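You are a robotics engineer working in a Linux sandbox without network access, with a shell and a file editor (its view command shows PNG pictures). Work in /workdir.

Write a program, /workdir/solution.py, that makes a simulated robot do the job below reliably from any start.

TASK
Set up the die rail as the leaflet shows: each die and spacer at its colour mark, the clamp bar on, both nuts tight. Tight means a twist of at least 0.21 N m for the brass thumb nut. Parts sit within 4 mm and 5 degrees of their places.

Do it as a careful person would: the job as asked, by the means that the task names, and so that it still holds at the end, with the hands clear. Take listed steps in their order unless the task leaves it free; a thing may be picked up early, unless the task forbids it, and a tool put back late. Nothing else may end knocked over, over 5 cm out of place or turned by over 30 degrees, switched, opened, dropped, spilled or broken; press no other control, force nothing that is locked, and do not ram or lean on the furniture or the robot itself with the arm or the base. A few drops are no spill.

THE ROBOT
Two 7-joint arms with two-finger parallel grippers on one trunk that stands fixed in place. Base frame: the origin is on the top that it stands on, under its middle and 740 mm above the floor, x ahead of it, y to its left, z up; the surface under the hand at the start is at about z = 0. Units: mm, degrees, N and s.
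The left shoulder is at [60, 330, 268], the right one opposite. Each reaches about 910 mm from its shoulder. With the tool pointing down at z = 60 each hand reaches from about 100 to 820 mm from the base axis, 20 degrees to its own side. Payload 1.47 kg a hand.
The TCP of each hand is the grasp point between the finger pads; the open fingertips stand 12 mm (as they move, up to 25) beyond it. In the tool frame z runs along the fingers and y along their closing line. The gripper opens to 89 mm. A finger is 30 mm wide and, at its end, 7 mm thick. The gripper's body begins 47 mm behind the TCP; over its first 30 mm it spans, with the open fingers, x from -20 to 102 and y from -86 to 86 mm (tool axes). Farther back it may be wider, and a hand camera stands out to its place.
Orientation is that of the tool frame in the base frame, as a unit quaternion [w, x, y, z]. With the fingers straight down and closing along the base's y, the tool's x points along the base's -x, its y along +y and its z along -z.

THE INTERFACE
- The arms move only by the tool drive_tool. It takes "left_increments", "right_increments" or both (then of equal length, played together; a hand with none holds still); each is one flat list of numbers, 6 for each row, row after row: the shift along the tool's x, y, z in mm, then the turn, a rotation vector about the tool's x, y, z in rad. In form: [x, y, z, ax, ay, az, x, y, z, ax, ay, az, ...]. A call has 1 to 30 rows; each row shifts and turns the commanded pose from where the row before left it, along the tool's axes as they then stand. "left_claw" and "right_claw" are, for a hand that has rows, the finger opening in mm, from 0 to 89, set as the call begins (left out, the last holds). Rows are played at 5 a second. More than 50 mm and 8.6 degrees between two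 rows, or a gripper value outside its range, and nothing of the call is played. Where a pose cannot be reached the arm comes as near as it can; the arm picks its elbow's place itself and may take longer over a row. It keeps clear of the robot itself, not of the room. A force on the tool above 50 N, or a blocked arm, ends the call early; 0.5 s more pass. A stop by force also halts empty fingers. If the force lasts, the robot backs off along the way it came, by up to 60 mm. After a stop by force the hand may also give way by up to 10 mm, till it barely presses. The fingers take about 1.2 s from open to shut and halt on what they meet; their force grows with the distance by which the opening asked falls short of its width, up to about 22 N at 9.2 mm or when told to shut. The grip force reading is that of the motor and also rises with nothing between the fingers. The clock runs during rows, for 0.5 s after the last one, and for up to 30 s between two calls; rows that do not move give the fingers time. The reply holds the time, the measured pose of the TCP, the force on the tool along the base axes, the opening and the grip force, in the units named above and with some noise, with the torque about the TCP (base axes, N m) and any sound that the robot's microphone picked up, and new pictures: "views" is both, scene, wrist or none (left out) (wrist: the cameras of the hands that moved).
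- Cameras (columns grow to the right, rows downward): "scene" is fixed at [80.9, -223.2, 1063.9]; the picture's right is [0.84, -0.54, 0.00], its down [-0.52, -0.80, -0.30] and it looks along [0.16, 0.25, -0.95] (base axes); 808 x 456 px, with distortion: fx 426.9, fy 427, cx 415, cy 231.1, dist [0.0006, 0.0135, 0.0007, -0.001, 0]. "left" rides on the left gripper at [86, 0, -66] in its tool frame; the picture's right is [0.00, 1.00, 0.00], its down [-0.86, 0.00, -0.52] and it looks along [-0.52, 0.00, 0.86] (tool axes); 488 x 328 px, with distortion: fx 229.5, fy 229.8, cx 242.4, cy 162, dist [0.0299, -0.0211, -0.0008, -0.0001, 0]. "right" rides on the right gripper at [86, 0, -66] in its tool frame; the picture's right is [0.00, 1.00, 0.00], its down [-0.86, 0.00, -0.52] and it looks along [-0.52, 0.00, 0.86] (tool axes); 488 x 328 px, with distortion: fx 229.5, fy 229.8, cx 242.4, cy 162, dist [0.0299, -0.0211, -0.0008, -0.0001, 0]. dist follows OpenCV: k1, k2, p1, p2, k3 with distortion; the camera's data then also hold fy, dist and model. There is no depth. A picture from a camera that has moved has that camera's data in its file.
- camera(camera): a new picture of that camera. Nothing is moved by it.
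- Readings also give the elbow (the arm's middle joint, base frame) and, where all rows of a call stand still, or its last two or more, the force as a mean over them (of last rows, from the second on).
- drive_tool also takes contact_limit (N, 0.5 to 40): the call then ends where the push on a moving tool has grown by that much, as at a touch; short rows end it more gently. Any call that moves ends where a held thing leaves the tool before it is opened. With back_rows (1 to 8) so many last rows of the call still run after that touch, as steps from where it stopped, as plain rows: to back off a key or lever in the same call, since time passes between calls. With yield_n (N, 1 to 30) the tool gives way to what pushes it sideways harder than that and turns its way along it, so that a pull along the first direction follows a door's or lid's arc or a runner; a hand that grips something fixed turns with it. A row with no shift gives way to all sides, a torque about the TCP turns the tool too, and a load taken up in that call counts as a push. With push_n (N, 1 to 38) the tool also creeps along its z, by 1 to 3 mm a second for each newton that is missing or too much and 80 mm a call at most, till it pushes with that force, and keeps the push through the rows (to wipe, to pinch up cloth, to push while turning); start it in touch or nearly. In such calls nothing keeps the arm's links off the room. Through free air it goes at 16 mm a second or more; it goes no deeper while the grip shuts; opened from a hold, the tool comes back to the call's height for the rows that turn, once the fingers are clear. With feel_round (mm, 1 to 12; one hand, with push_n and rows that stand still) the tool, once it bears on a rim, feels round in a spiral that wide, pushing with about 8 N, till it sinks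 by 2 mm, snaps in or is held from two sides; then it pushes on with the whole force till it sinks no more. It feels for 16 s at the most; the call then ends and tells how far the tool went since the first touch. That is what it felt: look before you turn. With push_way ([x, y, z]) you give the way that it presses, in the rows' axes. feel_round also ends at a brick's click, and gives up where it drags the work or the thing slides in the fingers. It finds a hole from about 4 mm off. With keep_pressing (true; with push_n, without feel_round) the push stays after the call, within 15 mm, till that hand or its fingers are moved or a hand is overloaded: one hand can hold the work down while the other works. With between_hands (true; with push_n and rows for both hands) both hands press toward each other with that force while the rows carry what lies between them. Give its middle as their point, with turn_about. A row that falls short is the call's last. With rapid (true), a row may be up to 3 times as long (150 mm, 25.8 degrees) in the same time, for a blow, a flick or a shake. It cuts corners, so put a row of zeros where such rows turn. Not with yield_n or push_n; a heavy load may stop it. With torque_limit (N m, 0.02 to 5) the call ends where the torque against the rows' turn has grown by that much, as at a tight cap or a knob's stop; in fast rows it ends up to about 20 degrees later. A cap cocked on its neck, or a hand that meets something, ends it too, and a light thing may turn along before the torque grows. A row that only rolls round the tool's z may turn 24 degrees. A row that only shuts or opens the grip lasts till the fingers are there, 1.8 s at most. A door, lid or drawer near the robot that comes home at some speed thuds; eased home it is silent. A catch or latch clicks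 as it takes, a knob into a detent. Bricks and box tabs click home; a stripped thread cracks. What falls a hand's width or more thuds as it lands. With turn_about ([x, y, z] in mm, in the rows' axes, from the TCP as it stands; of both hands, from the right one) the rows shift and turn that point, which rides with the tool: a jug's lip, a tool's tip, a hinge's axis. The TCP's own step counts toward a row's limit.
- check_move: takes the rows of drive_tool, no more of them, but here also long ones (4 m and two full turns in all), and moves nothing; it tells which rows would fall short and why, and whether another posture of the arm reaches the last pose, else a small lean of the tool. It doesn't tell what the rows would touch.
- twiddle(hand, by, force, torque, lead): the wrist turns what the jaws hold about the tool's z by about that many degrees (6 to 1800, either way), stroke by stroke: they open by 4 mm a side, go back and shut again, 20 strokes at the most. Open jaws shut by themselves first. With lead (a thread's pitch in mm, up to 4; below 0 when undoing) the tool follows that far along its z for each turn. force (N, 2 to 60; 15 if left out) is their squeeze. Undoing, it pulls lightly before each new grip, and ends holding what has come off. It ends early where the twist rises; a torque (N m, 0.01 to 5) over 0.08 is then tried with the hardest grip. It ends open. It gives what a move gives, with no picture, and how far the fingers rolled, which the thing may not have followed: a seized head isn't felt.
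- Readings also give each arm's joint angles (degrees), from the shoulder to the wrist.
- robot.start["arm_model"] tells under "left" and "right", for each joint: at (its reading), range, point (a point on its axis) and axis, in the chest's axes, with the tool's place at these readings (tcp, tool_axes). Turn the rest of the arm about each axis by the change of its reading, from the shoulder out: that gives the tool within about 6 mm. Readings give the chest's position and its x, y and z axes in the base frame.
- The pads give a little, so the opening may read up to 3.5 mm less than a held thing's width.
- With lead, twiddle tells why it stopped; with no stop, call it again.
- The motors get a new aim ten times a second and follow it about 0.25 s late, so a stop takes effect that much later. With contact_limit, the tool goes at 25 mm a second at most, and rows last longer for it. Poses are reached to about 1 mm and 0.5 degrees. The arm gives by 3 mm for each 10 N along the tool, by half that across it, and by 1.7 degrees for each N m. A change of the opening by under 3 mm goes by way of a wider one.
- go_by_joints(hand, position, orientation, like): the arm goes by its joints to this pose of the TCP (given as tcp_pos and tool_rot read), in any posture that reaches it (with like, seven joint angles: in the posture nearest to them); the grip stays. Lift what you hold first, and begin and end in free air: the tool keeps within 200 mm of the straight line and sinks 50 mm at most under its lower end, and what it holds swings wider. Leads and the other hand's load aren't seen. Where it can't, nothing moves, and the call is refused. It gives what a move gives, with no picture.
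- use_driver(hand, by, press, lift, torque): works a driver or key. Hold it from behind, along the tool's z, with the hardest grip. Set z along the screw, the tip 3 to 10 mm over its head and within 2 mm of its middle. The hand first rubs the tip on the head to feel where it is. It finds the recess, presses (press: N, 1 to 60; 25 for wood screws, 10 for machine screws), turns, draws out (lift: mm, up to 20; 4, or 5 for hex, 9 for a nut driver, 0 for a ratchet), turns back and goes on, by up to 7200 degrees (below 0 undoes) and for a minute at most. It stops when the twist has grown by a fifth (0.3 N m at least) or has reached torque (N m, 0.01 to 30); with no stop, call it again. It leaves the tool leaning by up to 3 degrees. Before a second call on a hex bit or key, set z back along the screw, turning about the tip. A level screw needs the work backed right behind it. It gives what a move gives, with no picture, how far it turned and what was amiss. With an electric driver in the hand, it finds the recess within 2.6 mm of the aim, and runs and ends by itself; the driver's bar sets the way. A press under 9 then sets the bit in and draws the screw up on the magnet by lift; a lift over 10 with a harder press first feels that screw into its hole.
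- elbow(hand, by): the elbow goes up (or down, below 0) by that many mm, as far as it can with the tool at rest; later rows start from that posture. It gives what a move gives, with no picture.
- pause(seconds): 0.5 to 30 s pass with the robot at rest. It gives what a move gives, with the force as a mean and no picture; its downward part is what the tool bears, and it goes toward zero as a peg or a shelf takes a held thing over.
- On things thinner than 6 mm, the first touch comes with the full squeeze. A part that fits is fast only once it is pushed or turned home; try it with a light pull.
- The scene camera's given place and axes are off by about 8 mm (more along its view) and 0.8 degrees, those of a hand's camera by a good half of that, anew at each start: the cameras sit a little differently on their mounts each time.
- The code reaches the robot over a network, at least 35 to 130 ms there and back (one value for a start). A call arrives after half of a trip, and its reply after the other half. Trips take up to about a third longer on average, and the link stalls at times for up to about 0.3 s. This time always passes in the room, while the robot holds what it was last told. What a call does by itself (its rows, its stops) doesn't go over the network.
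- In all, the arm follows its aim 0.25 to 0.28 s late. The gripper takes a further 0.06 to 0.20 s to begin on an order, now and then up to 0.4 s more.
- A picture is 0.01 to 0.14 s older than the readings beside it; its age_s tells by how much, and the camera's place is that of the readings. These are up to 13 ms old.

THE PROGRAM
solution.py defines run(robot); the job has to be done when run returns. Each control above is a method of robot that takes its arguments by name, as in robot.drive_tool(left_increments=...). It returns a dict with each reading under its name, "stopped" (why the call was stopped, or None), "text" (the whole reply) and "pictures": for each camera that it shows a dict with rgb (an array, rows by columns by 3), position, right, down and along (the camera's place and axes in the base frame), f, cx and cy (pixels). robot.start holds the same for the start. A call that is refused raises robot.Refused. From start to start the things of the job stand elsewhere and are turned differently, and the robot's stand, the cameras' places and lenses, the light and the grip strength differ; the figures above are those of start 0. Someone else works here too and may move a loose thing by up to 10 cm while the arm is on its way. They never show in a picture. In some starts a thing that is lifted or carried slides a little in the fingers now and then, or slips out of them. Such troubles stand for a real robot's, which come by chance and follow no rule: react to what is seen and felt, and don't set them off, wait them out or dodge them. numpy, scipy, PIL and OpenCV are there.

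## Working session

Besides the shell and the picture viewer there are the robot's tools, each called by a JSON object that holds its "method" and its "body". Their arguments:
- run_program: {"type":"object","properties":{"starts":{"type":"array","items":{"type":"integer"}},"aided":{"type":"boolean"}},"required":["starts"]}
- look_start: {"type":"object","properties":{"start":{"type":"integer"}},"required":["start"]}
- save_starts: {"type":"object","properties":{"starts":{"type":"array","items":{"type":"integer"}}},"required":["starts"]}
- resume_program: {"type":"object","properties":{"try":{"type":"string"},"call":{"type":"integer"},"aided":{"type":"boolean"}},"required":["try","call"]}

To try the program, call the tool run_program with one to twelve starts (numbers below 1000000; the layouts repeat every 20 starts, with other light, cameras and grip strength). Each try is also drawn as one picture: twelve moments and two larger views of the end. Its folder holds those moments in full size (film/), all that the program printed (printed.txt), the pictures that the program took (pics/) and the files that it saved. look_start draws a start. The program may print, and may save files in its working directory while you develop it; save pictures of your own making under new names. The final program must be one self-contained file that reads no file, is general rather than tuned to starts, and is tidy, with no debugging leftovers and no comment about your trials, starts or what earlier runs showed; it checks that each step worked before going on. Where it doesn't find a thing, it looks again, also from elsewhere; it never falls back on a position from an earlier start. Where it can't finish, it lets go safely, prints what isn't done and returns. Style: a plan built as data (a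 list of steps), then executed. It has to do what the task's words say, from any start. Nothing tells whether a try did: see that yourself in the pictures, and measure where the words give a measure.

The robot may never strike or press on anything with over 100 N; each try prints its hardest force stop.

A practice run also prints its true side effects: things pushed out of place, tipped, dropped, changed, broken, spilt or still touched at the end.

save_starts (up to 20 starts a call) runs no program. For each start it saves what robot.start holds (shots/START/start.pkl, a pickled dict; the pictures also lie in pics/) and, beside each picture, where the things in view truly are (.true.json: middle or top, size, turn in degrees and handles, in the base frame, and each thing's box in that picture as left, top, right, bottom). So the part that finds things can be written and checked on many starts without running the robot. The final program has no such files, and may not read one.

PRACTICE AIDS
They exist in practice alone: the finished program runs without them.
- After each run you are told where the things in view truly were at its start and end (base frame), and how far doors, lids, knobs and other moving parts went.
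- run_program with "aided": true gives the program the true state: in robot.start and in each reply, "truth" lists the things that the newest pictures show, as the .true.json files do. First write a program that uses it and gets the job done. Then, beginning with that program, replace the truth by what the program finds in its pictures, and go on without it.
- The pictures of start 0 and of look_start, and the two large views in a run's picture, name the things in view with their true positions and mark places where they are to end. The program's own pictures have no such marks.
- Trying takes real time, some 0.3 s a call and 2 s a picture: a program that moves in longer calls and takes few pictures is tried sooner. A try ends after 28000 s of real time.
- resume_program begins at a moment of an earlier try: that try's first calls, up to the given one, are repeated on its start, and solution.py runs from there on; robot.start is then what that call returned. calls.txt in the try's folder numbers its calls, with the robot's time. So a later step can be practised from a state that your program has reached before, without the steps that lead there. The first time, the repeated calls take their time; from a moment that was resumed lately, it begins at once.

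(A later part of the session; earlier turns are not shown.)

```bash
cd /workdir && cat src/d_views.py src/e_match.py
```

```text
# ---------------------------------------------------------------- pictures

# How each material looks next to the mat: clusters of (share, middle, spread) in the logarithms of
# red over green, blue over green and brightness. Upright steel and black faces mirror the mat.
LOOKS = {
    "any": [],
    "mat": [(0.94, (0, 0, 0), (0.024, 0.02, 0.19)), (0.06, (0.02, 0.01, -0.55), (0.035, 0.025, 0.35))],
    "wood": [(0.7, (0.28, 0.08, 0.66), (0.03, 0.03, 0.22)), (0.3, (0.28, 0.04, -0.17), (0.05, 0.04, 0.3))],
    "rail": [(0.75, (0.23, 0.21, -0.32), (0.025, 0.025, 0.38)), (0.25, (0.13, 0.14, -1.4), (0.1, 0.09, 0.4))],
    "paper": [(1, (0.24, 0.09, 0.36), (0.025, 0.03, 0.42))],
    "steel": [(0.6, (0.25, 0.15, 0.08), (0.028, 0.027, 0.45)), (0.15, (0.25, 0.13, -0.27), (0.08, 0.11, 0.3)),
              (0.25, (0.06, 0.03, -0.56), (0.045, 0.03, 0.22))],
    "black": [(0.4, (0.23, 0.16, -0.46), (0.025, 0.022, 0.25)), (0.6, (0.19, 0.1, -1.18), (0.075, 0.04, 0.28))],
    "brass": [(0.65, (0.45, -0.76, -0.03), (0.05, 0.16, 0.33)), (0.2, (0.28, -0.73, -0.77), (0.09, 0.32, 0.25)),
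              (0.15, (0.27, -0.37, 0.74), (0.06, 0.18, 0.2))],
    "blue": [(0.6, (-0.15, 0.63, -0.53), (0.1, 0.06, 0.36)), (0.4, (0.03, 0.5, -0.33), (0.07, 0.07, 0.34))],
    "white": [(1, (0.23, 0.1, 0.35), (0.025, 0.03, 0.37))],
    "red": [(0.5, (1.13, 0.06, -0.68), (0.17, 0.04, 0.28)), (0.5, (0.92, 0.1, -0.06), (0.2, 0.035, 0.3))],
    "green": [(0.55, (-0.32, -0.27, -0.33), (0.09, 0.06, 0.37)), (0.45, (-0.57, -0.42, -0.8), (0.09, 0.05, 0.25))],
    "yellow": [(0.6, (0.43, -1.0, -0.52), (0.04, 0.21, 0.27)), (0.4, (0.39, -0.59, 0.07), (0.04, 0.16, 0.33))],
    "purple": [(0.6, (0.69, 0.78, -0.3), (0.08, 0.09, 0.35)), (0.4, (0.52, 0.57, -0.2), (0.08, 0.1, 0.33))]}
MATERIALS = list(LOOKS)
LINK = Shape([peg(0, 0, 62, -55, 55, "any", 8)], 50.0)


def sample(image, pixels, method=cv2.INTER_LINEAR):
    """An image's values at a table of pixels; zero outside."""
    return cv2.remap(image, np.asarray(pixels, np.float32), None, method)


class View:
    """A picture of a hand's camera, free of distortion, and where the robot stood when it was taken."""

    def __init__(self, arm, other):
        picture = arm.picture()
        axes = Rotation.from_matrix(np.transpose([picture["right"], picture["down"], picture["along"]])).as_matrix()
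        self.arm, self.tool = arm, frame(axes @ MOUNT[:3, :3].T, arm.pose[:3, 3])
        self.lens = np.array([[picture["f"], 0, picture["cx"]], [0, picture["fy"], picture["cy"]], [0, 0, 1]])
        self.size = picture["rgb"].shape[1::-1]
        maps = cv2.initUndistortRectifyMap(self.lens, np.array(picture["dist"]), None, self.lens, self.size, cv2.CV_32F)
        self.rgb = cv2.remap(np.asarray(picture["rgb"], np.uint8), *maps, cv2.INTER_CUBIC, None, cv2.BORDER_REPLICATE)
        self.robot = [Thing("hand", gripper(round(max(each.opening, 12))), pose)
                      for each, pose in ((arm, self.tool), (other, other.pose))]
        self.robot += [Thing("link", LINK, shift(centre))
                       for each in (arm, other) for centre in each.chain.balls(each.joints)]

    @property
    def pose(self):
        return self.tool @ self.arm.mount

    @property
    def eye(self):
        return self.pose[:3, 3]

    @property
    def projection(self):
        return self.lens @ inv(self.pose)[:3]

    def project(self, points):
        """The pixels and depths of points."""
        seen = apply(self.projection, points)
        return seen[..., :2] / np.maximum(seen[..., 2:], 1), seen[..., 2]

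    def rays(self, pixels):
        return np.c_[pixels, np.ones(len(pixels))] @ (self.pose[:3, :3] @ inv(self.lens)).T

    def on_level(self, pixels, height):
        rays = self.rays(pixels)
        return self.eye + rays * ((height - self.eye[2]) / np.minimum(rays[:, 2:], -1e-3))

    def frames(self, points, border=0):
        pixels, depth = self.project(points)
        return (depth > 20) & (pixels > border).all(-1) & (pixels < np.subtract(self.size, border)).all(-1)

    def render(self, things):
        """The depth of the robot and the things, grown a little, and their materials at half size."""
        rows, columns = self.size[1] // 2, self.size[0] // 2
        rays = self.rays(2 * grid(range(rows), range(columns))[:, ::-1] + 0.5).reshape(rows, columns, 3)
        depth, material = np.full((rows, columns), 9999, np.float32), np.zeros((rows, columns), np.uint8)
        for thing in self.robot + things:
            projection, eye = self.projection @ thing.pose, apply(inv(thing.pose), self.eye)
            for solid in thing.shape.solids:
                corners = apply(projection, solid.corners)
                pixels = corners[:, :2] / np.maximum(corners[:, 2:], 1) / 2
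                (left, top), (right, bottom) = np.clip([pixels.min(0) - 1, pixels.max(0) + 2], 0, (columns, rows))
                window = np.s_[int(top):int(bottom), int(left):int(right)]
                if corners[:, 2].max() > 20 and depth[window].size:
                    hit = solid.cast(eye, rays[window].reshape(-1, 3) @ thing.pose[:3, :3]).reshape(depth[window].shape)
                    material[window][hit < depth[window]] = MATERIALS.index(solid.material)
                    depth[window] = np.minimum(depth[window], hit)
        depth = cv2.resize(cv2.erode(depth, None), self.size, interpolation=cv2.INTER_NEAREST)
        depth[:3] = depth[-3:] = depth[:, :3] = depth[:, -3:] = 0
        return depth, material

    def shows(self, points, depth):
        pixels, far = self.project(points)
        return (far > 20) & (far < sample(depth, pixels[None], cv2.INTER_NEAREST)[0] + 2)

    def tints(self):
        """Each pixel's colour next to the mat's, in the terms of LOOKS."""
        pixels = self.rgb[::4, ::4].reshape(-1, 3).astype(np.float32)
        red, green, blue = pixels.T
        mat = pixels[(green > 1.06 * red) & (green > 1.03 * blue) & (green > 50)]
        mat = np.median(mat, axis=0) if len(mat) > 200 else np.float32([85, 108, 91])
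        logs = cv2.log(self.rgb.astype(np.float32) + 8) - np.log(mat + 8)
        return cv2.split(cv2.transform(logs, np.array([[1, -1, 0], [0, -1, 1], [1 / 3, 1 / 3, 1 / 3]])))

    @lru_cache(100)
    def likeness(self, material):
        """The logarithm of each pixel's likelihood if it shows this material."""
        tints, density = self.tints(), np.full(self.rgb.shape[:2], 0.02, np.float32)
        for share, middle, spread in LOOKS[material]:
            squares = sum(((tint - m) / s) ** 2 for tint, m, s in zip(tints, middle, spread))
            density += float(share / 15.75 / np.prod(spread)) * np.exp(-0.5 * squares.clip(0, 50))
        return np.log(density).astype(np.float16)

    def grain(self):
        """For each pixel, how clearly an edge runs there, times the cosine and sine of twice its direction."""
        image = cv2.GaussianBlur(np.sqrt(self.rgb.astype(np.float32)), (0, 0), 0.7)
        across, down = (cv2.Sobel(image, -1, *order) for order in ((1, 0), (0, 1)))
        xx, yy, xy = (cv2.transform(product, np.ones((1, 3))) for product in (across ** 2, down ** 2, across * down))
        return cv2.merge([(yy - xx) / (xx + yy + 8), -2 * xy / (xx + yy + 8)])

    def blobs(self, colour):
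        """The middles of the patches of a strong colour, in pixels."""
        hue, saturation, value = cv2.split(cv2.cvtColor(self.rgb, cv2.COLOR_RGB2HSV))
        middle, spread = {"blue": (222, 20), "red": (358, 15), "yellow": (48, 13), "purple": (285, 24)}[colour]
        mask = (abs((2.0 * hue - middle + 180) % 360 - 180) < spread) & (saturation > 85) & (value > 45)
        outlines = cv2.findContours(mask.astype(np.uint8), cv2.RETR_EXTERNAL, cv2.CHAIN_APPROX_SIMPLE)[0]
        moments = [cv2.moments(cv2.convexHull(outline)) for outline in outlines]
        return np.array([(m["m10"] / m["m00"], m["m01"] / m["m00"]) for m in moments if m["m00"] > 25]).reshape(-1, 2)

    def nearest_edges(self, pixels, normals, reach):
        """How far along each normal the best edge lies, and how strong it is."""
        image = cv2.GaussianBlur(self.rgb.astype(np.float32), (0, 0), 0.5)
        offsets = np.arange(-reach - 1, reach + 1.01, 0.25)
        lines = pixels[:, None] + offsets[:, None] * normals[:, None]
        along = (normals[:, ::-1] * (1, -1))[:, None]
        profiles = sum(sample(image, lines + side * along, cv2.INTER_CUBIC) for side in (-1, 0, 1)) / 3
        slopes, offsets = norm(profiles[:, 4:] - profiles[:, :-4], axis=2), offsets[3:-3]
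        before, here, after = slopes[:, :-2], slopes[:, 1:-1], slopes[:, 2:]
        merit = np.where((here >= after) & (here > before), here * np.exp(-0.5 * (offsets / reach) ** 2), 0)
        best = np.arange(len(pixels)), merit.argmax(1)
        between = (before - after)[best] / np.minimum((before - 2 * here + after)[best], -1e-6)
        return offsets[best[1]] + 0.125 * between.clip(-1, 1), np.where(merit[best] > 0, here[best], 0)


def fit_edges(views, shape, depths, place, slack, reaches=(2.5, 2, 1.5)):
    """The steps for which place(steps, view) lays the shape's edges on those in the pictures."""
    steps = np.zeros(len(slack))
    for reach in reaches:
        matches = []
        for view, depth in zip(views, depths):
            pose = place(steps, view)
            seen = shape.seen_edges(apply(inv(pose), view.eye)) & view.shows(apply(pose, shape.outline[0]), depth)
            if seen.any():
                points, ways, lengths = (shape.outline[i][seen] for i in (0, 1, 4))
                pixels = view.project(apply(pose, points))[0]
                along = view.project(apply(pose, points + ways * lengths[:, None]))[0] - pixels
                normals = unit(along[:, ::-1] * (1, -1))
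                offsets, strengths = view.nearest_edges(pixels, normals, reach)
                weights = np.sqrt(np.clip((strengths - 3) / 22, 0, 1) * np.minimum(1, norm(along, axis=1) / 4))
                found = pixels + offsets[:, None] * normals
                if reach <= 2:
                    across = abs(found @ normals.T - (pixels * normals).sum(1))
                    beside = abs(found @ unit(along).T - (pixels * unit(along)).sum(1)) < 0.5 * norm(along, axis=1) + 1
                    rivals = beside & (abs(normals @ normals.T) > 0.9) & (across < abs(offsets)[:, None] - 0.2)
                    weights[rivals.any(1)] = 0
                matches.append((view, points, found, normals * weights[:, None]))

        def misfit(trial):
            return np.concatenate([0.3 * trial / slack] + [
                ((view.project(apply(place(trial, view), points))[0] - pixels) * normals).sum(1)
                for view, points, pixels, normals in matches])

        steps = least_squares(misfit, steps, loss="cauchy", f_scale=0.2 * reach, max_nfev=8).x
    return steps


def slide(pose, steps, pivot):
    """The pose turned about the vertical by steps[0] and shifted along the table by steps[1:3]."""
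    return nudge(pose, np.array([0, 0, *steps[:3], 0]), pivot)


STRONG_MARKS = {colour: np.array([x, MARK_Y, SEAT]) for (colour, _), x in zip(ROW, MARKS)
                if colour in ("blue", "red", "yellow", "purple")}


def find_rail(views):
    """The rail's rough pose from its row of colour marks, or None."""
    spots = [{colour: view.on_level(view.blobs(colour), SEAT) for colour in STRONG_MARKS} for view in views]
    best, most = None, 2.0
    for seen, (one, two) in itertools.product(spots, itertools.combinations(STRONG_MARKS, 2)):
        for start, end in itertools.product(seen[one], seen[two]):
            if abs(norm(end - start) / norm(STRONG_MARKS[two] - STRONG_MARKS[one]) - 1) > 0.08:
                continue
            pose = (shift((start + end) / 2) @ turn(Z, np.degrees(np.arctan2(*(end - start)[1::-1])))
                    @ shift(-(STRONG_MARKS[one] + STRONG_MARKS[two]) / 2))
            hits = np.array([[norm(each[colour] - apply(pose, mark), axis=1).min(initial=99)
                              for colour, mark in STRONG_MARKS.items()] for each in spots])
            support = np.exp(-(hits / 22) ** 2).sum()
            if support > most and (hits < 10).all(1).any():
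                best, most = pose, support
    return best


def calibrate(views, arms, rail, others):
    """Find how each camera sits on its mount, and the rail's exact pose, from pictures of the rail."""
    slack = np.r_[3, 30, 30, np.tile([0.7, 0.7, 0.7, 5, 5, 5], len(arms))]

    def mount(steps, arm):
        own = steps[3:].reshape(-1, 6)[arms.index(arm)]
        return arm.mount @ frame(spin(own[:3]), own[3:])

    def place(steps, view):
        return view.pose @ inv(view.tool @ mount(steps, view.arm)) @ slide(rail.pose, steps, rail.middle)

    def accept(steps):
        rail.pose = slide(rail.pose, steps, rail.middle)
        for arm in arms:
            arm.mount = mount(steps, arm)

    matches = []
    for view in views:
        depth = view.render(others)[0]
        for colour, mark in STRONG_MARKS.items():
            blobs, half = view.blobs(colour), dict(ROW)[colour] / 2
            gaps = norm(view.on_level(blobs, SEAT) - apply(rail.pose, mark), axis=1)
            whole = view.shows(apply(rail.pose, mark + grid([-half - 6, 0, half + 6], [-15, 15], [0])), depth).all()
            if whole and gaps.min(initial=99) < 30:
                matches.append((view, mark, blobs[gaps.argmin()]))

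    def misfit(steps):
        return np.concatenate([0.5 * steps / slack] + [
            view.project(apply(place(steps, view), mark))[0] - blob for view, mark, blob in matches])

    steps = least_squares(misfit, np.zeros(len(slack)), loss="soft_l1", f_scale=0.7).x
    errors = norm(misfit(steps)[len(slack):].reshape(-1, 2), axis=1)
    for arm in arms:
        if sum(view.arm is arm and error < 2 for (view, *_), error in zip(matches, errors)) < 7:
            raise Trouble(f"the {arm.side} camera has seen too few of the rail's marks")
    accept(steps)
    accept(fit_edges(views, RAIL, [view.render(others)[0] for view in views], place, slack, (2.5, 2, 1.5, 1.5)))


def find_table(views):
    """The table's top, from where the pictures show the mat."""
    points = np.vstack([view.on_level(4 * np.argwhere(cv2.erode(
        np.uint8(view.likeness("mat")[::4, ::4] > 3), None))[:, ::-1], 0) for view in views])
    cells = np.unique(np.round(points[norm(points, axis=1) < 1300, :2] / 10), axis=0) * 10
    bounds = []
    for values in cells.T:
        levels, counts = np.unique(values, return_counts=True)
        bounds += list(levels[counts >= 12][[0, -1]] + (-5, 5))
    return Shape([box(*bounds, -200, -8, "mat")], 500.0)
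# ---------------------------------------------------------------- matching shapes

class Evidence:
    """What some pictures say about the poses of one shape, with the other things standing where they are."""

    def __init__(self, views, shape, others):
        self.views, self.shape, self.others = views, shape, others
        materials, self.layer = np.unique(shape.skin[3], return_inverse=True)
        self.sharp, self.blurred = [], {}
        for view in views:
            depth, behind = view.render(others)
            usual = np.full(depth.shape, -9, np.float32)
            for index in np.unique(behind):
                where = cv2.resize(cv2.dilate(np.uint8(behind == index), None), view.size)
                usual = np.where(where, np.maximum(usual, view.likeness(MATERIALS[index])), usual)
            unclear = np.isin(behind, [MATERIALS.index("any"), MATERIALS.index("paper")])
            trust = cv2.resize(np.float32(1 - unclear), view.size)
            odds = [np.tanh((view.likeness(name) - usual) / 4) * trust * (name != "any") for name in materials]
            self.sharp.append((depth, np.vstack(odds).astype(np.float32), view.grain()))

    def maps(self, blur):
        """Each view's depth, the odds for the shape's materials, and edges, blurred by so many pixels."""
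        if blur not in self.blurred:
            self.blurred = {blur: [(depth, cv2.GaussianBlur(odds, (0, 0), blur),
                                    cv2.GaussianBlur(grain, (0, 0), blur) * (0.6 + 0.4 * blur))
                                   for depth, odds, grain in self.sharp]}
        return self.blurred[blur]

    def terms(self, poses, blur, count):
        """For each pose: the area in view, how much of it has the right colours, and the length of matching edges."""
        shape, shuffle = self.shape, np.random.default_rng(0).permutation
        skin, rim = shuffle(len(shape.skin[0]))[:count], shuffle(len(shape.outline[0]))[:count]
        points, normals, areas = (np.float32(part[skin]) for part in shape.skin[:3])
        pieces, ways, lengths = (np.float32(shape.outline[i][rim]) for i in (0, 1, 4))
        skin_shows, rim_shows = shape.sights[0][:, skin], shape.sights[1][:, rim]
        middles = apply(poses, shape.middle)
        result = np.zeros((3, len(poses)))
        for view, (depth, odds, grain) in zip(self.views, self.maps(blur)):
            framed = np.flatnonzero(view.frames(middles, -0.8 * shape.radius))
            for rows in np.array_split(framed, 1 + len(framed) * count // 60000) if len(framed) else ():
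                lens = np.float32(view.projection @ poses[rows]).transpose(1, 0, 2)
                eyes = np.float32(np.einsum("nab,na->nb", poses[rows, :3, :3], view.eye - poses[rows, :3, 3]))
                sector = ((eyes - shape.middle) @ DIRECTIONS.T).argmax(1)

                def look_up(places):
                    u, v, z = lens[..., :3] @ places.T + lens[..., 3:]
                    z = np.maximum(z, 20)
                    u, v = u / z, v / z
                    return u, v, z, cv2.remap(depth, u, v, cv2.INTER_NEAREST) + 3 > z

                u, v, z, free = look_up(points)
                facing = np.maximum(eyes @ normals.T - (points * normals).sum(1), 0)
                weight = facing * areas * (free & skin_shows[sector]) * (4e4 / (z * z * z))
                votes = cv2.remap(odds, u, v + np.float32(self.layer[skin] * len(depth)), cv2.INTER_LINEAR)
                result[:2, rows] += weight.sum(1), (weight * votes).sum(1)

                u, v, z, free = look_up(pieces)
                du, dv, dz = lens[..., :3] @ ways.T
                du, dv = du - u * dz, dv - v * dz
                edges = cv2.remap(grain, u, v, cv2.INTER_LINEAR)
                along = ((du * du - dv * dv) * edges[..., 0] + 2 * du * dv * edges[..., 1]) / (np.hypot(du, dv) + 1)
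                result[2, rows] += (along * lengths * (free & rim_shows[sector]) * (175 / (z * z))).sum(1)
        return result * np.array([[len(shape.skin[0]) / len(skin)]] * 2 + [[len(shape.outline[0]) / len(rim)]])

    def score(self, poses, blur=0.7, count=400):
        _, colours, edges = self.terms(poses, blur, count)
        sunk = np.maximum(0, -1 - apply(poses, self.shape.corners)[..., 2].min(-1))
        return (colours + 3 * edges) * np.exp(-sunk / 25)

    def best(self, poses, blur, count, keep, apart=(8, 15)):
        """The best poses that differ from each other by so many mm or degrees."""
        scores, chosen = self.score(poses, blur, count), []
        middles = apply(poses, self.shape.middle)
        while len(chosen) < keep and np.isfinite(scores.max()):
            chosen.append(scores.argmax())
            agree = np.einsum("nab,tab->nt", poses[:, :3, :3], (poses[chosen[-1]] @ self.shape.twins)[:, :3, :3]).max(1)
            scores[(norm(middles - middles[chosen[-1]], axis=1) < apart[0])
                   & (agree > 1 + 2 * np.cos(np.radians(apart[1])) - 1e-6)] = -np.inf
        return poses[chosen]

    def climb(self, poses, spread, blurs=(2, 2, 2, 1.2, 1.2, 1.2, 0.7, 0.7), basis=np.eye(6), count=150):
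        """Improve each pose by ever smaller random steps; returns the poses, best first, and their scores."""
        random = np.random.default_rng(1)
        for i, blur in enumerate(blurs):
            steps = random.normal(size=(len(poses), 48, len(basis))) @ basis * spread * 0.72 ** i
            steps[:, 0] = 0
            middles = apply(poses, self.shape.middle)
            trials = nudge(poses[:, None], steps, middles[:, None])
            ranks = np.argsort(-self.score(trials.reshape(-1, 4, 4), blur, count).reshape(len(poses), -1))[:, :5]
            poses = nudge(poses, np.array([0.4, 0.25, 0.15, 0.12, 0.08]) @ np.take_along_axis(
                steps, ranks[..., None], 1), middles)
        scores = self.score(poses)
        return poses[np.argsort(-scores)], np.sort(scores)[::-1]

    def agreement(self, pose):
        """The area in view, in square mm as seen from 200 mm, and the mean vote on it, from -1 to 1."""
        area, colours, _ = self.terms(pose[None], 0.7, 600)[:, 0]
        return area, colours / (area + 1)

    def polish(self, pose, basis=np.eye(6)):
        pivot = apply(pose, self.shape.middle)
        steps = fit_edges(self.views, self.shape, [depth for depth, *_ in self.sharp],
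                          lambda trial, _: nudge(pose, trial @ basis, pivot), np.full(len(basis), 2.0))
        return nudge(pose, steps @ basis, pivot)


ON_TABLE = np.eye(6)[2:5]       # the steps that leave a thing standing as it does


def spread_out(attitudes, places, yaws):
    return (shift(places)[:, None, None] @ turn(Z, yaws)[:, None] @ attitudes).reshape(-1, 4, 4)


def find_flat(evidence, places, yaws, step):
    """The pose and score of a large thing that stands upright near one of these places."""
    poses = evidence.best(spread_out(evidence.shape.rests[:1], places, yaws), 4, 50, 5, (30, 10))
    poses, scores = evidence.climb(poses, np.array([0, 0, 3, step, step, 0]), basis=ON_TABLE, count=300)
    return evidence.polish(poses[0], ON_TABLE), scores[0]


def find_places(evidence, places):
    """The likeliest middles of a small part, among these places."""
    shape = evidence.shape
    poses = evidence.best(spread_out(shape.rests[[0, 2]], places, [0, 60, 120]), 4, 36, 3, (45, 180))
    return apply(poses, shape.middle)


def find_attitude(evidence, middle, reach=6.0, keep=8):
    """The pose and score of a small part in any attitude, its middle near a point."""
    shape = evidence.shape
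    centred = shift(-shape.middle)
    tilts = grid([0, 34, 68, 103, 140, 180], [0] if shape is NUT else [0, -35, 35])
    attitudes = np.vstack([turn(Y, tilts[:, 1]) @ turn(X, tilts[:, 0]), turn(Y, [90])]) @ centred
    poses = spread_out(attitudes, middle[None], np.arange(0, 360, 15))
    poses = (shift(reach * np.vstack([np.zeros(3), np.eye(3), -np.eye(3)]))[:, None] @ poses).reshape(-1, 4, 4)
    poses, scores = evidence.climb(evidence.best(poses, 2, 80, keep, (30, 25)), np.array([7, 7, 7, 3, 3, 3]))
    return poses[0], scores[0]


def settled(shape, pose):
    """The pose in the resting attitude that it is close to, or None."""
    for rest in (shape.rests[:, None] @ shape.twins).reshape(-1, 4, 4):
        tip = np.cross(pose[:3, :3] @ rest[2, :3], Z)
        if pose[2, :3] @ rest[2, :3] > np.cos(np.radians(5)):
            return nudge(pose, np.r_[np.degrees(tip), 0, 0, 0], apply(pose, shape.middle))
    return None
```

```bash
cd /workdir && cat t6.py ds.py rec.py collect.py fake.py lay.py mont.py
```

```text
import sys,time; sys.path.insert(0,'/workdir')
from ds import *
def err(t,thing):
    c=thing.middle-t['centre']; y=np.degrees(np.arctan2(thing.pose[1,0],thing.pose[0,0]))
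    return '%s %s dyaw %.1f tilt %.0f/%d'%(thing.name,c.round(1),(y-t['yaw']+90)%180-90,lean(thing.pose),t['tilt'])
def near(truth,thing):
    return min([t for t in truth if shape_of(t['name']) is thing.shape],key=lambda t:norm(thing.middle-t['centre']))
def survey(S):
    views,truth,arms,rail=calibrated(S); vs=[v for v in views if v.tag in('survey','rail')]
    t0=time.time(); table=Thing('table',find_table(vs),np.eye(4)); print(S,'table',table.shape.solids[0].low,table.shape.solids[0].high,round(time.time()-t0,1))
    known=[table,TR,rail]; y0=rail.pose[1,3]; x0=rail.pose[0,3]
    jobs=[('leaflet',LEAFLET,grid(np.arange(520,720,15),y0+np.arange(-150,150,20),[0]),np.arange(-100,-79,10),8),
      ('block',BLOCK,grid(np.arange(100,600,20),y0+np.arange(180,520,16),[0]),np.arange(-120,-59,10),8),
      ('block',BLOCK,grid(np.arange(100,600,20),y0-np.arange(180,520,16),[0]),np.arange(-120,-59,10),8),
      ('bar',BAR,grid(x0+np.arange(40,220,8),y0+np.arange(-140,140,14),[0,14]),np.arange(-114,-65,4),4),
      ('rest',REST,grid(x0+np.arange(70,200,10),y0+np.arange(-120,120,14),[0]),np.arange(-106,-73,8),5)]
    for name,shape,places,yaws,step in jobs:
        t0=time.time(); ev=Evidence(vs,shape,known); t1=time.time(); pose,sc=find_flat(ev,places,yaws,step); th=Thing(name,shape,pose); known.append(th)
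        print('  ',err(near(truth,th),th),round(sc),np.array(ev.agreement(pose)),'t %.1f %.1f'%(t1-t0,time.time()-t1))
    lo,hi=table.shape.solids[0].low,table.shape.solids[0].high
    places=grid(np.arange(lo[0]+20,hi[0],12),np.arange(lo[1]+20,hi[1],12),[4])
    for name,shape in [(c,die_shape(c,dict(ROW)[c])) for c in('blue','red','purple','yellow','green')]+[('nut',NUT)]*2+[('white',die_shape('white',25))]+[('spacer',die_shape('black',30))]*2:
        t0=time.time(); ev=Evidence(vs,shape,known); t1=time.time(); ms=find_places(ev,places); t2=time.time()
        res=[find_attitude(ev,m,keep=3) for m in ms]; pose,sc=max(res,key=lambda r:r[1]); th=Thing(name,shape,pose); known.append(th)
        print('  ',err(near(truth,th),th),[round(r[1]) for r in res],np.array(ev.agreement(pose)),'t %.1f %.1f %.1f'%(t1-t0,t2-t1,time.time()-t2),flush=True)
    pickle.dump([(t.name,t.pose) for t in known[3:]]+[('table',np.c_[lo,hi].ravel())],open(f'tmp/surv{S}.pkl','wb'))
if __name__=='__main__':
    for S in map(int,sys.argv[1:]): survey(S)
"""Development only: load a recorded set of views."""
import pickle,types,glob,numpy as np,cv2
import core
from core import *
np.set_printoptions(precision=2,suppress=True,linewidth=160)
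def load(path):
    d=pickle.load(open(path,'rb'))
    arms={s:type('A',(),dict(side=s,mount=MOUNT))() for s in('left','right')}
    views=[]
    import rec
    reads=[r for n,kw,r in rec.load(path.replace('set.pkl','rec.pkl')) if n=='drive_tool']
    for v,r in zip(d['views'],reads):
        v['tool']=frame(v['given'][:3,:3]@MOUNT[:3,:3].T,r[v['arm']+'_tcp_pos']); v['hands'][0]=(v['hands'][0][0],v['tool'])
        o=View.__new__(View); o.__dict__.update(v); o.arm=arms[v['arm']]
        o.robot=[Thing('hand',gripper(w),p) for w,p in v['hands']]+[Thing('link',LINK,shift(b[:3])) for b in v['balls']]; views.append(o)
    return views,d['truth'],arms
def path(S): return sorted(glob.glob(f'/workdir/runs/*_start{S}/set.pkl'))[-1]
def sheet(out,ims,cols,scale=1.0):
    ims=[cv2.resize(np.ascontiguousarray(i[::-1,::-1,::-1]),None,fx=scale,fy=scale,interpolation=cv2.INTER_AREA if scale<1 else cv2.INTER_CUBIC) for i in ims]
    while len(ims)%cols: ims.append(np.zeros_like(ims[0]))
    cv2.imwrite(out,np.vstack([np.hstack(ims[i:i+cols]) for i in range(0,len(ims),cols)]))
def overlay(view,things,k=3,crop=None,at=None):
    im=cv2.resize(view.rgb,None,fx=k,fy=k,interpolation=cv2.INTER_CUBIC); im=(255*(im/255.)**.8).astype(np.uint8)
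    for t in things:
        if t.pose is None: continue
        vis=t.shape.seen_edges(apply(inv(t.pose),view.eye)); p,z=view.project(apply(t.pose,t.shape.outline[0][vis]))
        for u in p[(z>10)&(abs(p).max(1)<2000)]: cv2.circle(im,tuple(((u+.5)*k-.5).round().astype(int).tolist()),1 if k>1 else 0,(255,60,255),-1)
    if crop:
        c=np.clip(view.project(at)[0],crop/2,np.array(view.size)-crop/2); a=((c-crop/2)*k).astype(int); im=im[a[1]:a[1]+crop*k,a[0]:a[0]+crop*k]
    return im

SETS=[3,4,7,9,12,13,14,16,18,19]
TR=Thing('trunk',TRUNK,np.eye(4))
def calibrated(S,fresh=False):
    import os
    views,truth,arms=load(path(S)); f=f'/workdir/tmp/cal{S}.pkl'
    if fresh or not os.path.exists(f):
        rail=Thing('rail',RAIL,find_rail([v for v in views if v.tag=='survey']))
        calibrate([v for v in views if v.tag in('survey','rail')],list(arms.values()),rail,[TR])
        pickle.dump((rail.pose,{k:a.mount for k,a in arms.items()}),open(f,'wb'))
    pose,errs=pickle.load(open(f,'rb'))
    for k in arms: arms[k].mount=errs[k]
    return views,truth,arms,Thing('rail',RAIL,pose)
def shape_of(name):
    if 'marked' in name: c=name.split('-')[0]; return die_shape(c,dict(ROW)[c])
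    return {'gap spacer':die_shape('black',30),'brass thumb nut':NUT,'clamp bar':BAR,'bar rest':REST,'die block':BLOCK,'leaflet':LEAFLET}[name]
def upright(t):
    s=shape_of(t['name']); return Thing(t['name'],s,shift(np.array(t['centre']))@turn(Z,t['yaw'])@shift(-s.middle))
"""Development only: a recording stand-in for the robot."""
import pickle,time,numpy as np
class Rec:
    def __init__(s,robot):
        s.robot=robot; s.start=robot.start; s.Refused=robot.Refused; s.n=0
        s.log=open('log.txt','w'); s.f=open('rec.pkl','wb'); pickle.dump(('start',{},robot.start),s.f); s.t0=time.time()
        s.truth=[]; s.note(robot.start); s.last=time.time()
    def note(s,r):
        for t in r.get('truth') or []:
            s.truth=[u for u in s.truth if not(u['name']==t['name'] and (np.linalg.norm(np.subtract(u['centre'],t['centre']))<15 or t['name'] not in('gap spacer','brass thumb nut','die block')))]+[t]
    def p(s,*a): print(*a,file=s.log,flush=True)
    def __getattr__(s,name):
        def call(**kw):
            t=time.time(); think=t-s.last
            h=kw.get('hand') or ('left' if 'left_increments' in kw else 'right')
            short={k:(np.round(np.reshape(v,(-1,6)).sum(0)*[1,1,1,57.3,57.3,57.3],1).tolist() if 'increments' in k else np.round(v,1).tolist() if k in('position',) else v) for k,v in kw.items() if k not in('hand','orientation','like')}
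            short=' '.join('%s=%s'%(k.replace('_increments',''),v) for k,v in short.items())
            try: r=getattr(s.robot,name)(**kw)
            except s.Refused as e:
                s.p('   REFUSED',name,h,short,e,np.round(kw.get('like',0))); pickle.dump((name,kw,str(e)),s.f); s.last=time.time(); raise
            s.n+=1; pickle.dump((name,kw,r),s.f); s.f.flush(); s.note(r); s.last=time.time()
            if 't' in r:
                extra=r['text'].split('\n')[0][:300] if name=='twiddle' or 'push_n' in kw else ''
                dj=np.round(abs(np.subtract(r[h+'_joint angles'],kw['like'])).max()) if 'like' in kw else ''
                s.p('  %d t%.0f [%.1f+%.1f] %s %s %s -> %s F%s w%s g%s %s %s %s'%(s.n,r['t'],think,s.last-t,name[:5],h[0],short,r[h+'_tcp_pos'],r[h+'_ft_force'],r[h+'_grip_width'],r[h+'_grip_force'],dj,r['stopped'] or '',extra))
            return r
        return call
def load(path):
    out=[]
    with open(path,'rb') as f:
        while True:
            try: out.append(pickle.load(f))
            except EOFError: return out
import sys,pickle; sys.path.insert(0,'/workdir')
from core import *
import rec
def run(robot):
    r=rec.Rec(robot); m=Mover(r); views=[]; tags=[]
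    def snap(arm,tag):
        views.append(View(arm,m.other(arm))); tags.append(tag)
    def look(arm,target,yaw,pitch,dist,tag,wy=1/30):
        o=grid(np.arange(-180,180,15),[0,-12,12,-24],[0,50])
        goals=aiming(np.array(target,float),yaw+o[:,0],pitch+o[:,1],dist+o[:,2])
        try: m.go_to_one(arm,goals,abs(o[:,0])*wy+abs(o[:,1])/12+o[:,2]/40)
        except Trouble as e: r.p('TROUBLE',tag,e); return
        snap(arm,tag)
    for arm,s in zip(m.arms,(1,-1)):
        for x,y,yaw,pitch in ((380,520,-90,-25),(200,360,-120,-22),(470,200,-90,-28),(220,60,-90,-25))[::s]:
            look(arm,(x,s*y,0),s*yaw,pitch,420,'survey')
    rail=find_rail(views); r.p('rail',rail)
    T={}
    for t in r.truth:
        c=np.array(t['centre'])
        if t['name']=='leaflet': m.things.append(Thing('leaf',LEAFLET,shift(c[0],c[1],0)@turn(Z,t['yaw'])@shift(0,-96,0)))
    m.unseen.pose=None; m.things.append(Thing('slab',Shape([box(-100,900,-900,900,0,68,'any')],50.),np.eye(4)))
    for arm,s in zip(m.arms[::-1],(-1,1)):
        for x,yaw,pitch,d in ((-70*s,-90*s,-5,200),(-40*s,180,-10,230),(-20*s,0,-15,230)):
            look(arm,apply(rail,np.array([x,-35,24.])),yaw,pitch,d,'rail')
        parts=sorted([t for t in r.truth if ('die' in t['name'] and 'block' not in t['name'] or 'spacer' in t['name'] or 'nut' in t['name'] or 'clamp' in t['name']) and (t['centre'][1]-rail[1,3])*s>0],key=lambda t:t['centre'][0])
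        for t in parts:
            c=np.array(t['centre']); base=arm.chain.points[0]
            az=np.degrees(np.arctan2(c[1]-base[1],c[0]-base[0]))
            for dy in (-110,110):
                look(arm,c,az+dy,-3,190,t,1/40)
        for v in views: v.hands=[(round(2*h.shape.solids[0].corners[:,1].__abs__().min()),h.pose) if isinstance(h,Thing) else h for h in v.hands]
    out=[dict(vars(v),arm=v.arm.side,tag=t) for v,t in zip(views,tags)]
    pickle.dump(dict(views=out,truth=r.truth,rail=rail),open('set.pkl','wb'))
    print(len(views),'views',time.time()-r.t0)
import time
"""Development only: a kinematic stand-in for the robot, to test planning without the simulator."""
import pickle,numpy as np
from core import *
import lay
class Fake:
    class Refused(Exception): pass
    def __init__(s,S):
        s.start=pickle.load(open(f'/workdir/shots/{S}/start.pkl','rb')); s.start['truth']=lay.truth(S); s.r=dict(s.start)
        s.ch={h:Chain(s.start['arm_model'][h],shift(s.start['chest position'])) for h in('left','right')}
    def put(s,h,q):
        T=s.ch[h].tool(q); s.r=dict(s.r); s.r[h+'_joint angles']=list(q); s.r[h+'_tcp_pos']=T[:3,3].round(1).tolist(); s.r[h+'_tool_rot']=Rotation.from_matrix(T[:3,:3]).as_quat(scalar_first=True)
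        C=T@MOUNT; s.r['pictures']={h:dict(s.start['pictures'][h],position=C[:3,3],right=C[:3,0],down=C[:3,1],along=C[:3,2])}
        return s.r
    def go_by_joints(s,hand,position,orientation,like): return s.put(hand,np.array(like))
    def drive_tool(s,**kw):
        h='left' if 'left_increments' in kw else 'right'; q=np.array(s.r[h+'_joint angles']); T=s.ch[h].tool(q)
        for row in np.reshape(kw[h+'_increments'],(-1,6)): T=T@frame(spin(np.degrees(row[3:])),row[:3])
        if h+'_claw' in kw: s.r[h+'_grip_width']=kw[h+'_claw']
        return s.put(h,s.ch[h].solve(T[None],q)[0][0])
import json,glob,numpy as np
def truth(S):
    T=[]
    for f in sorted(glob.glob(f'/workdir/shots/{S}/pics/*.true.json')):
        for t in json.load(open(f))['things']:
            if not any(u['name']==t['name'] and np.linalg.norm(np.subtract(u['centre'],t['centre']))<3 for u in T): T.append(t)
    return T
import sys, cv2, numpy as np
def mont(out, files, cols=2, scale=1.0, rot=True):
    ims=[]
    for f in files:
        im=cv2.imread(f) if isinstance(f,str) else f
        if rot: im=im[::-1,::-1]
        ims.append(cv2.resize(im,None,fx=scale,fy=scale,interpolation=cv2.INTER_CUBIC))
    while len(ims)%cols: ims.append(np.zeros_like(ims[0]))
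    cv2.imwrite(out,np.vstack([np.hstack(ims[i:i+cols]) for i in range(0,len(ims),cols)]))
if __name__=='__main__':
    mont(sys.argv[1],sys.argv[4:],int(sys.argv[2]),float(sys.argv[3]))
```

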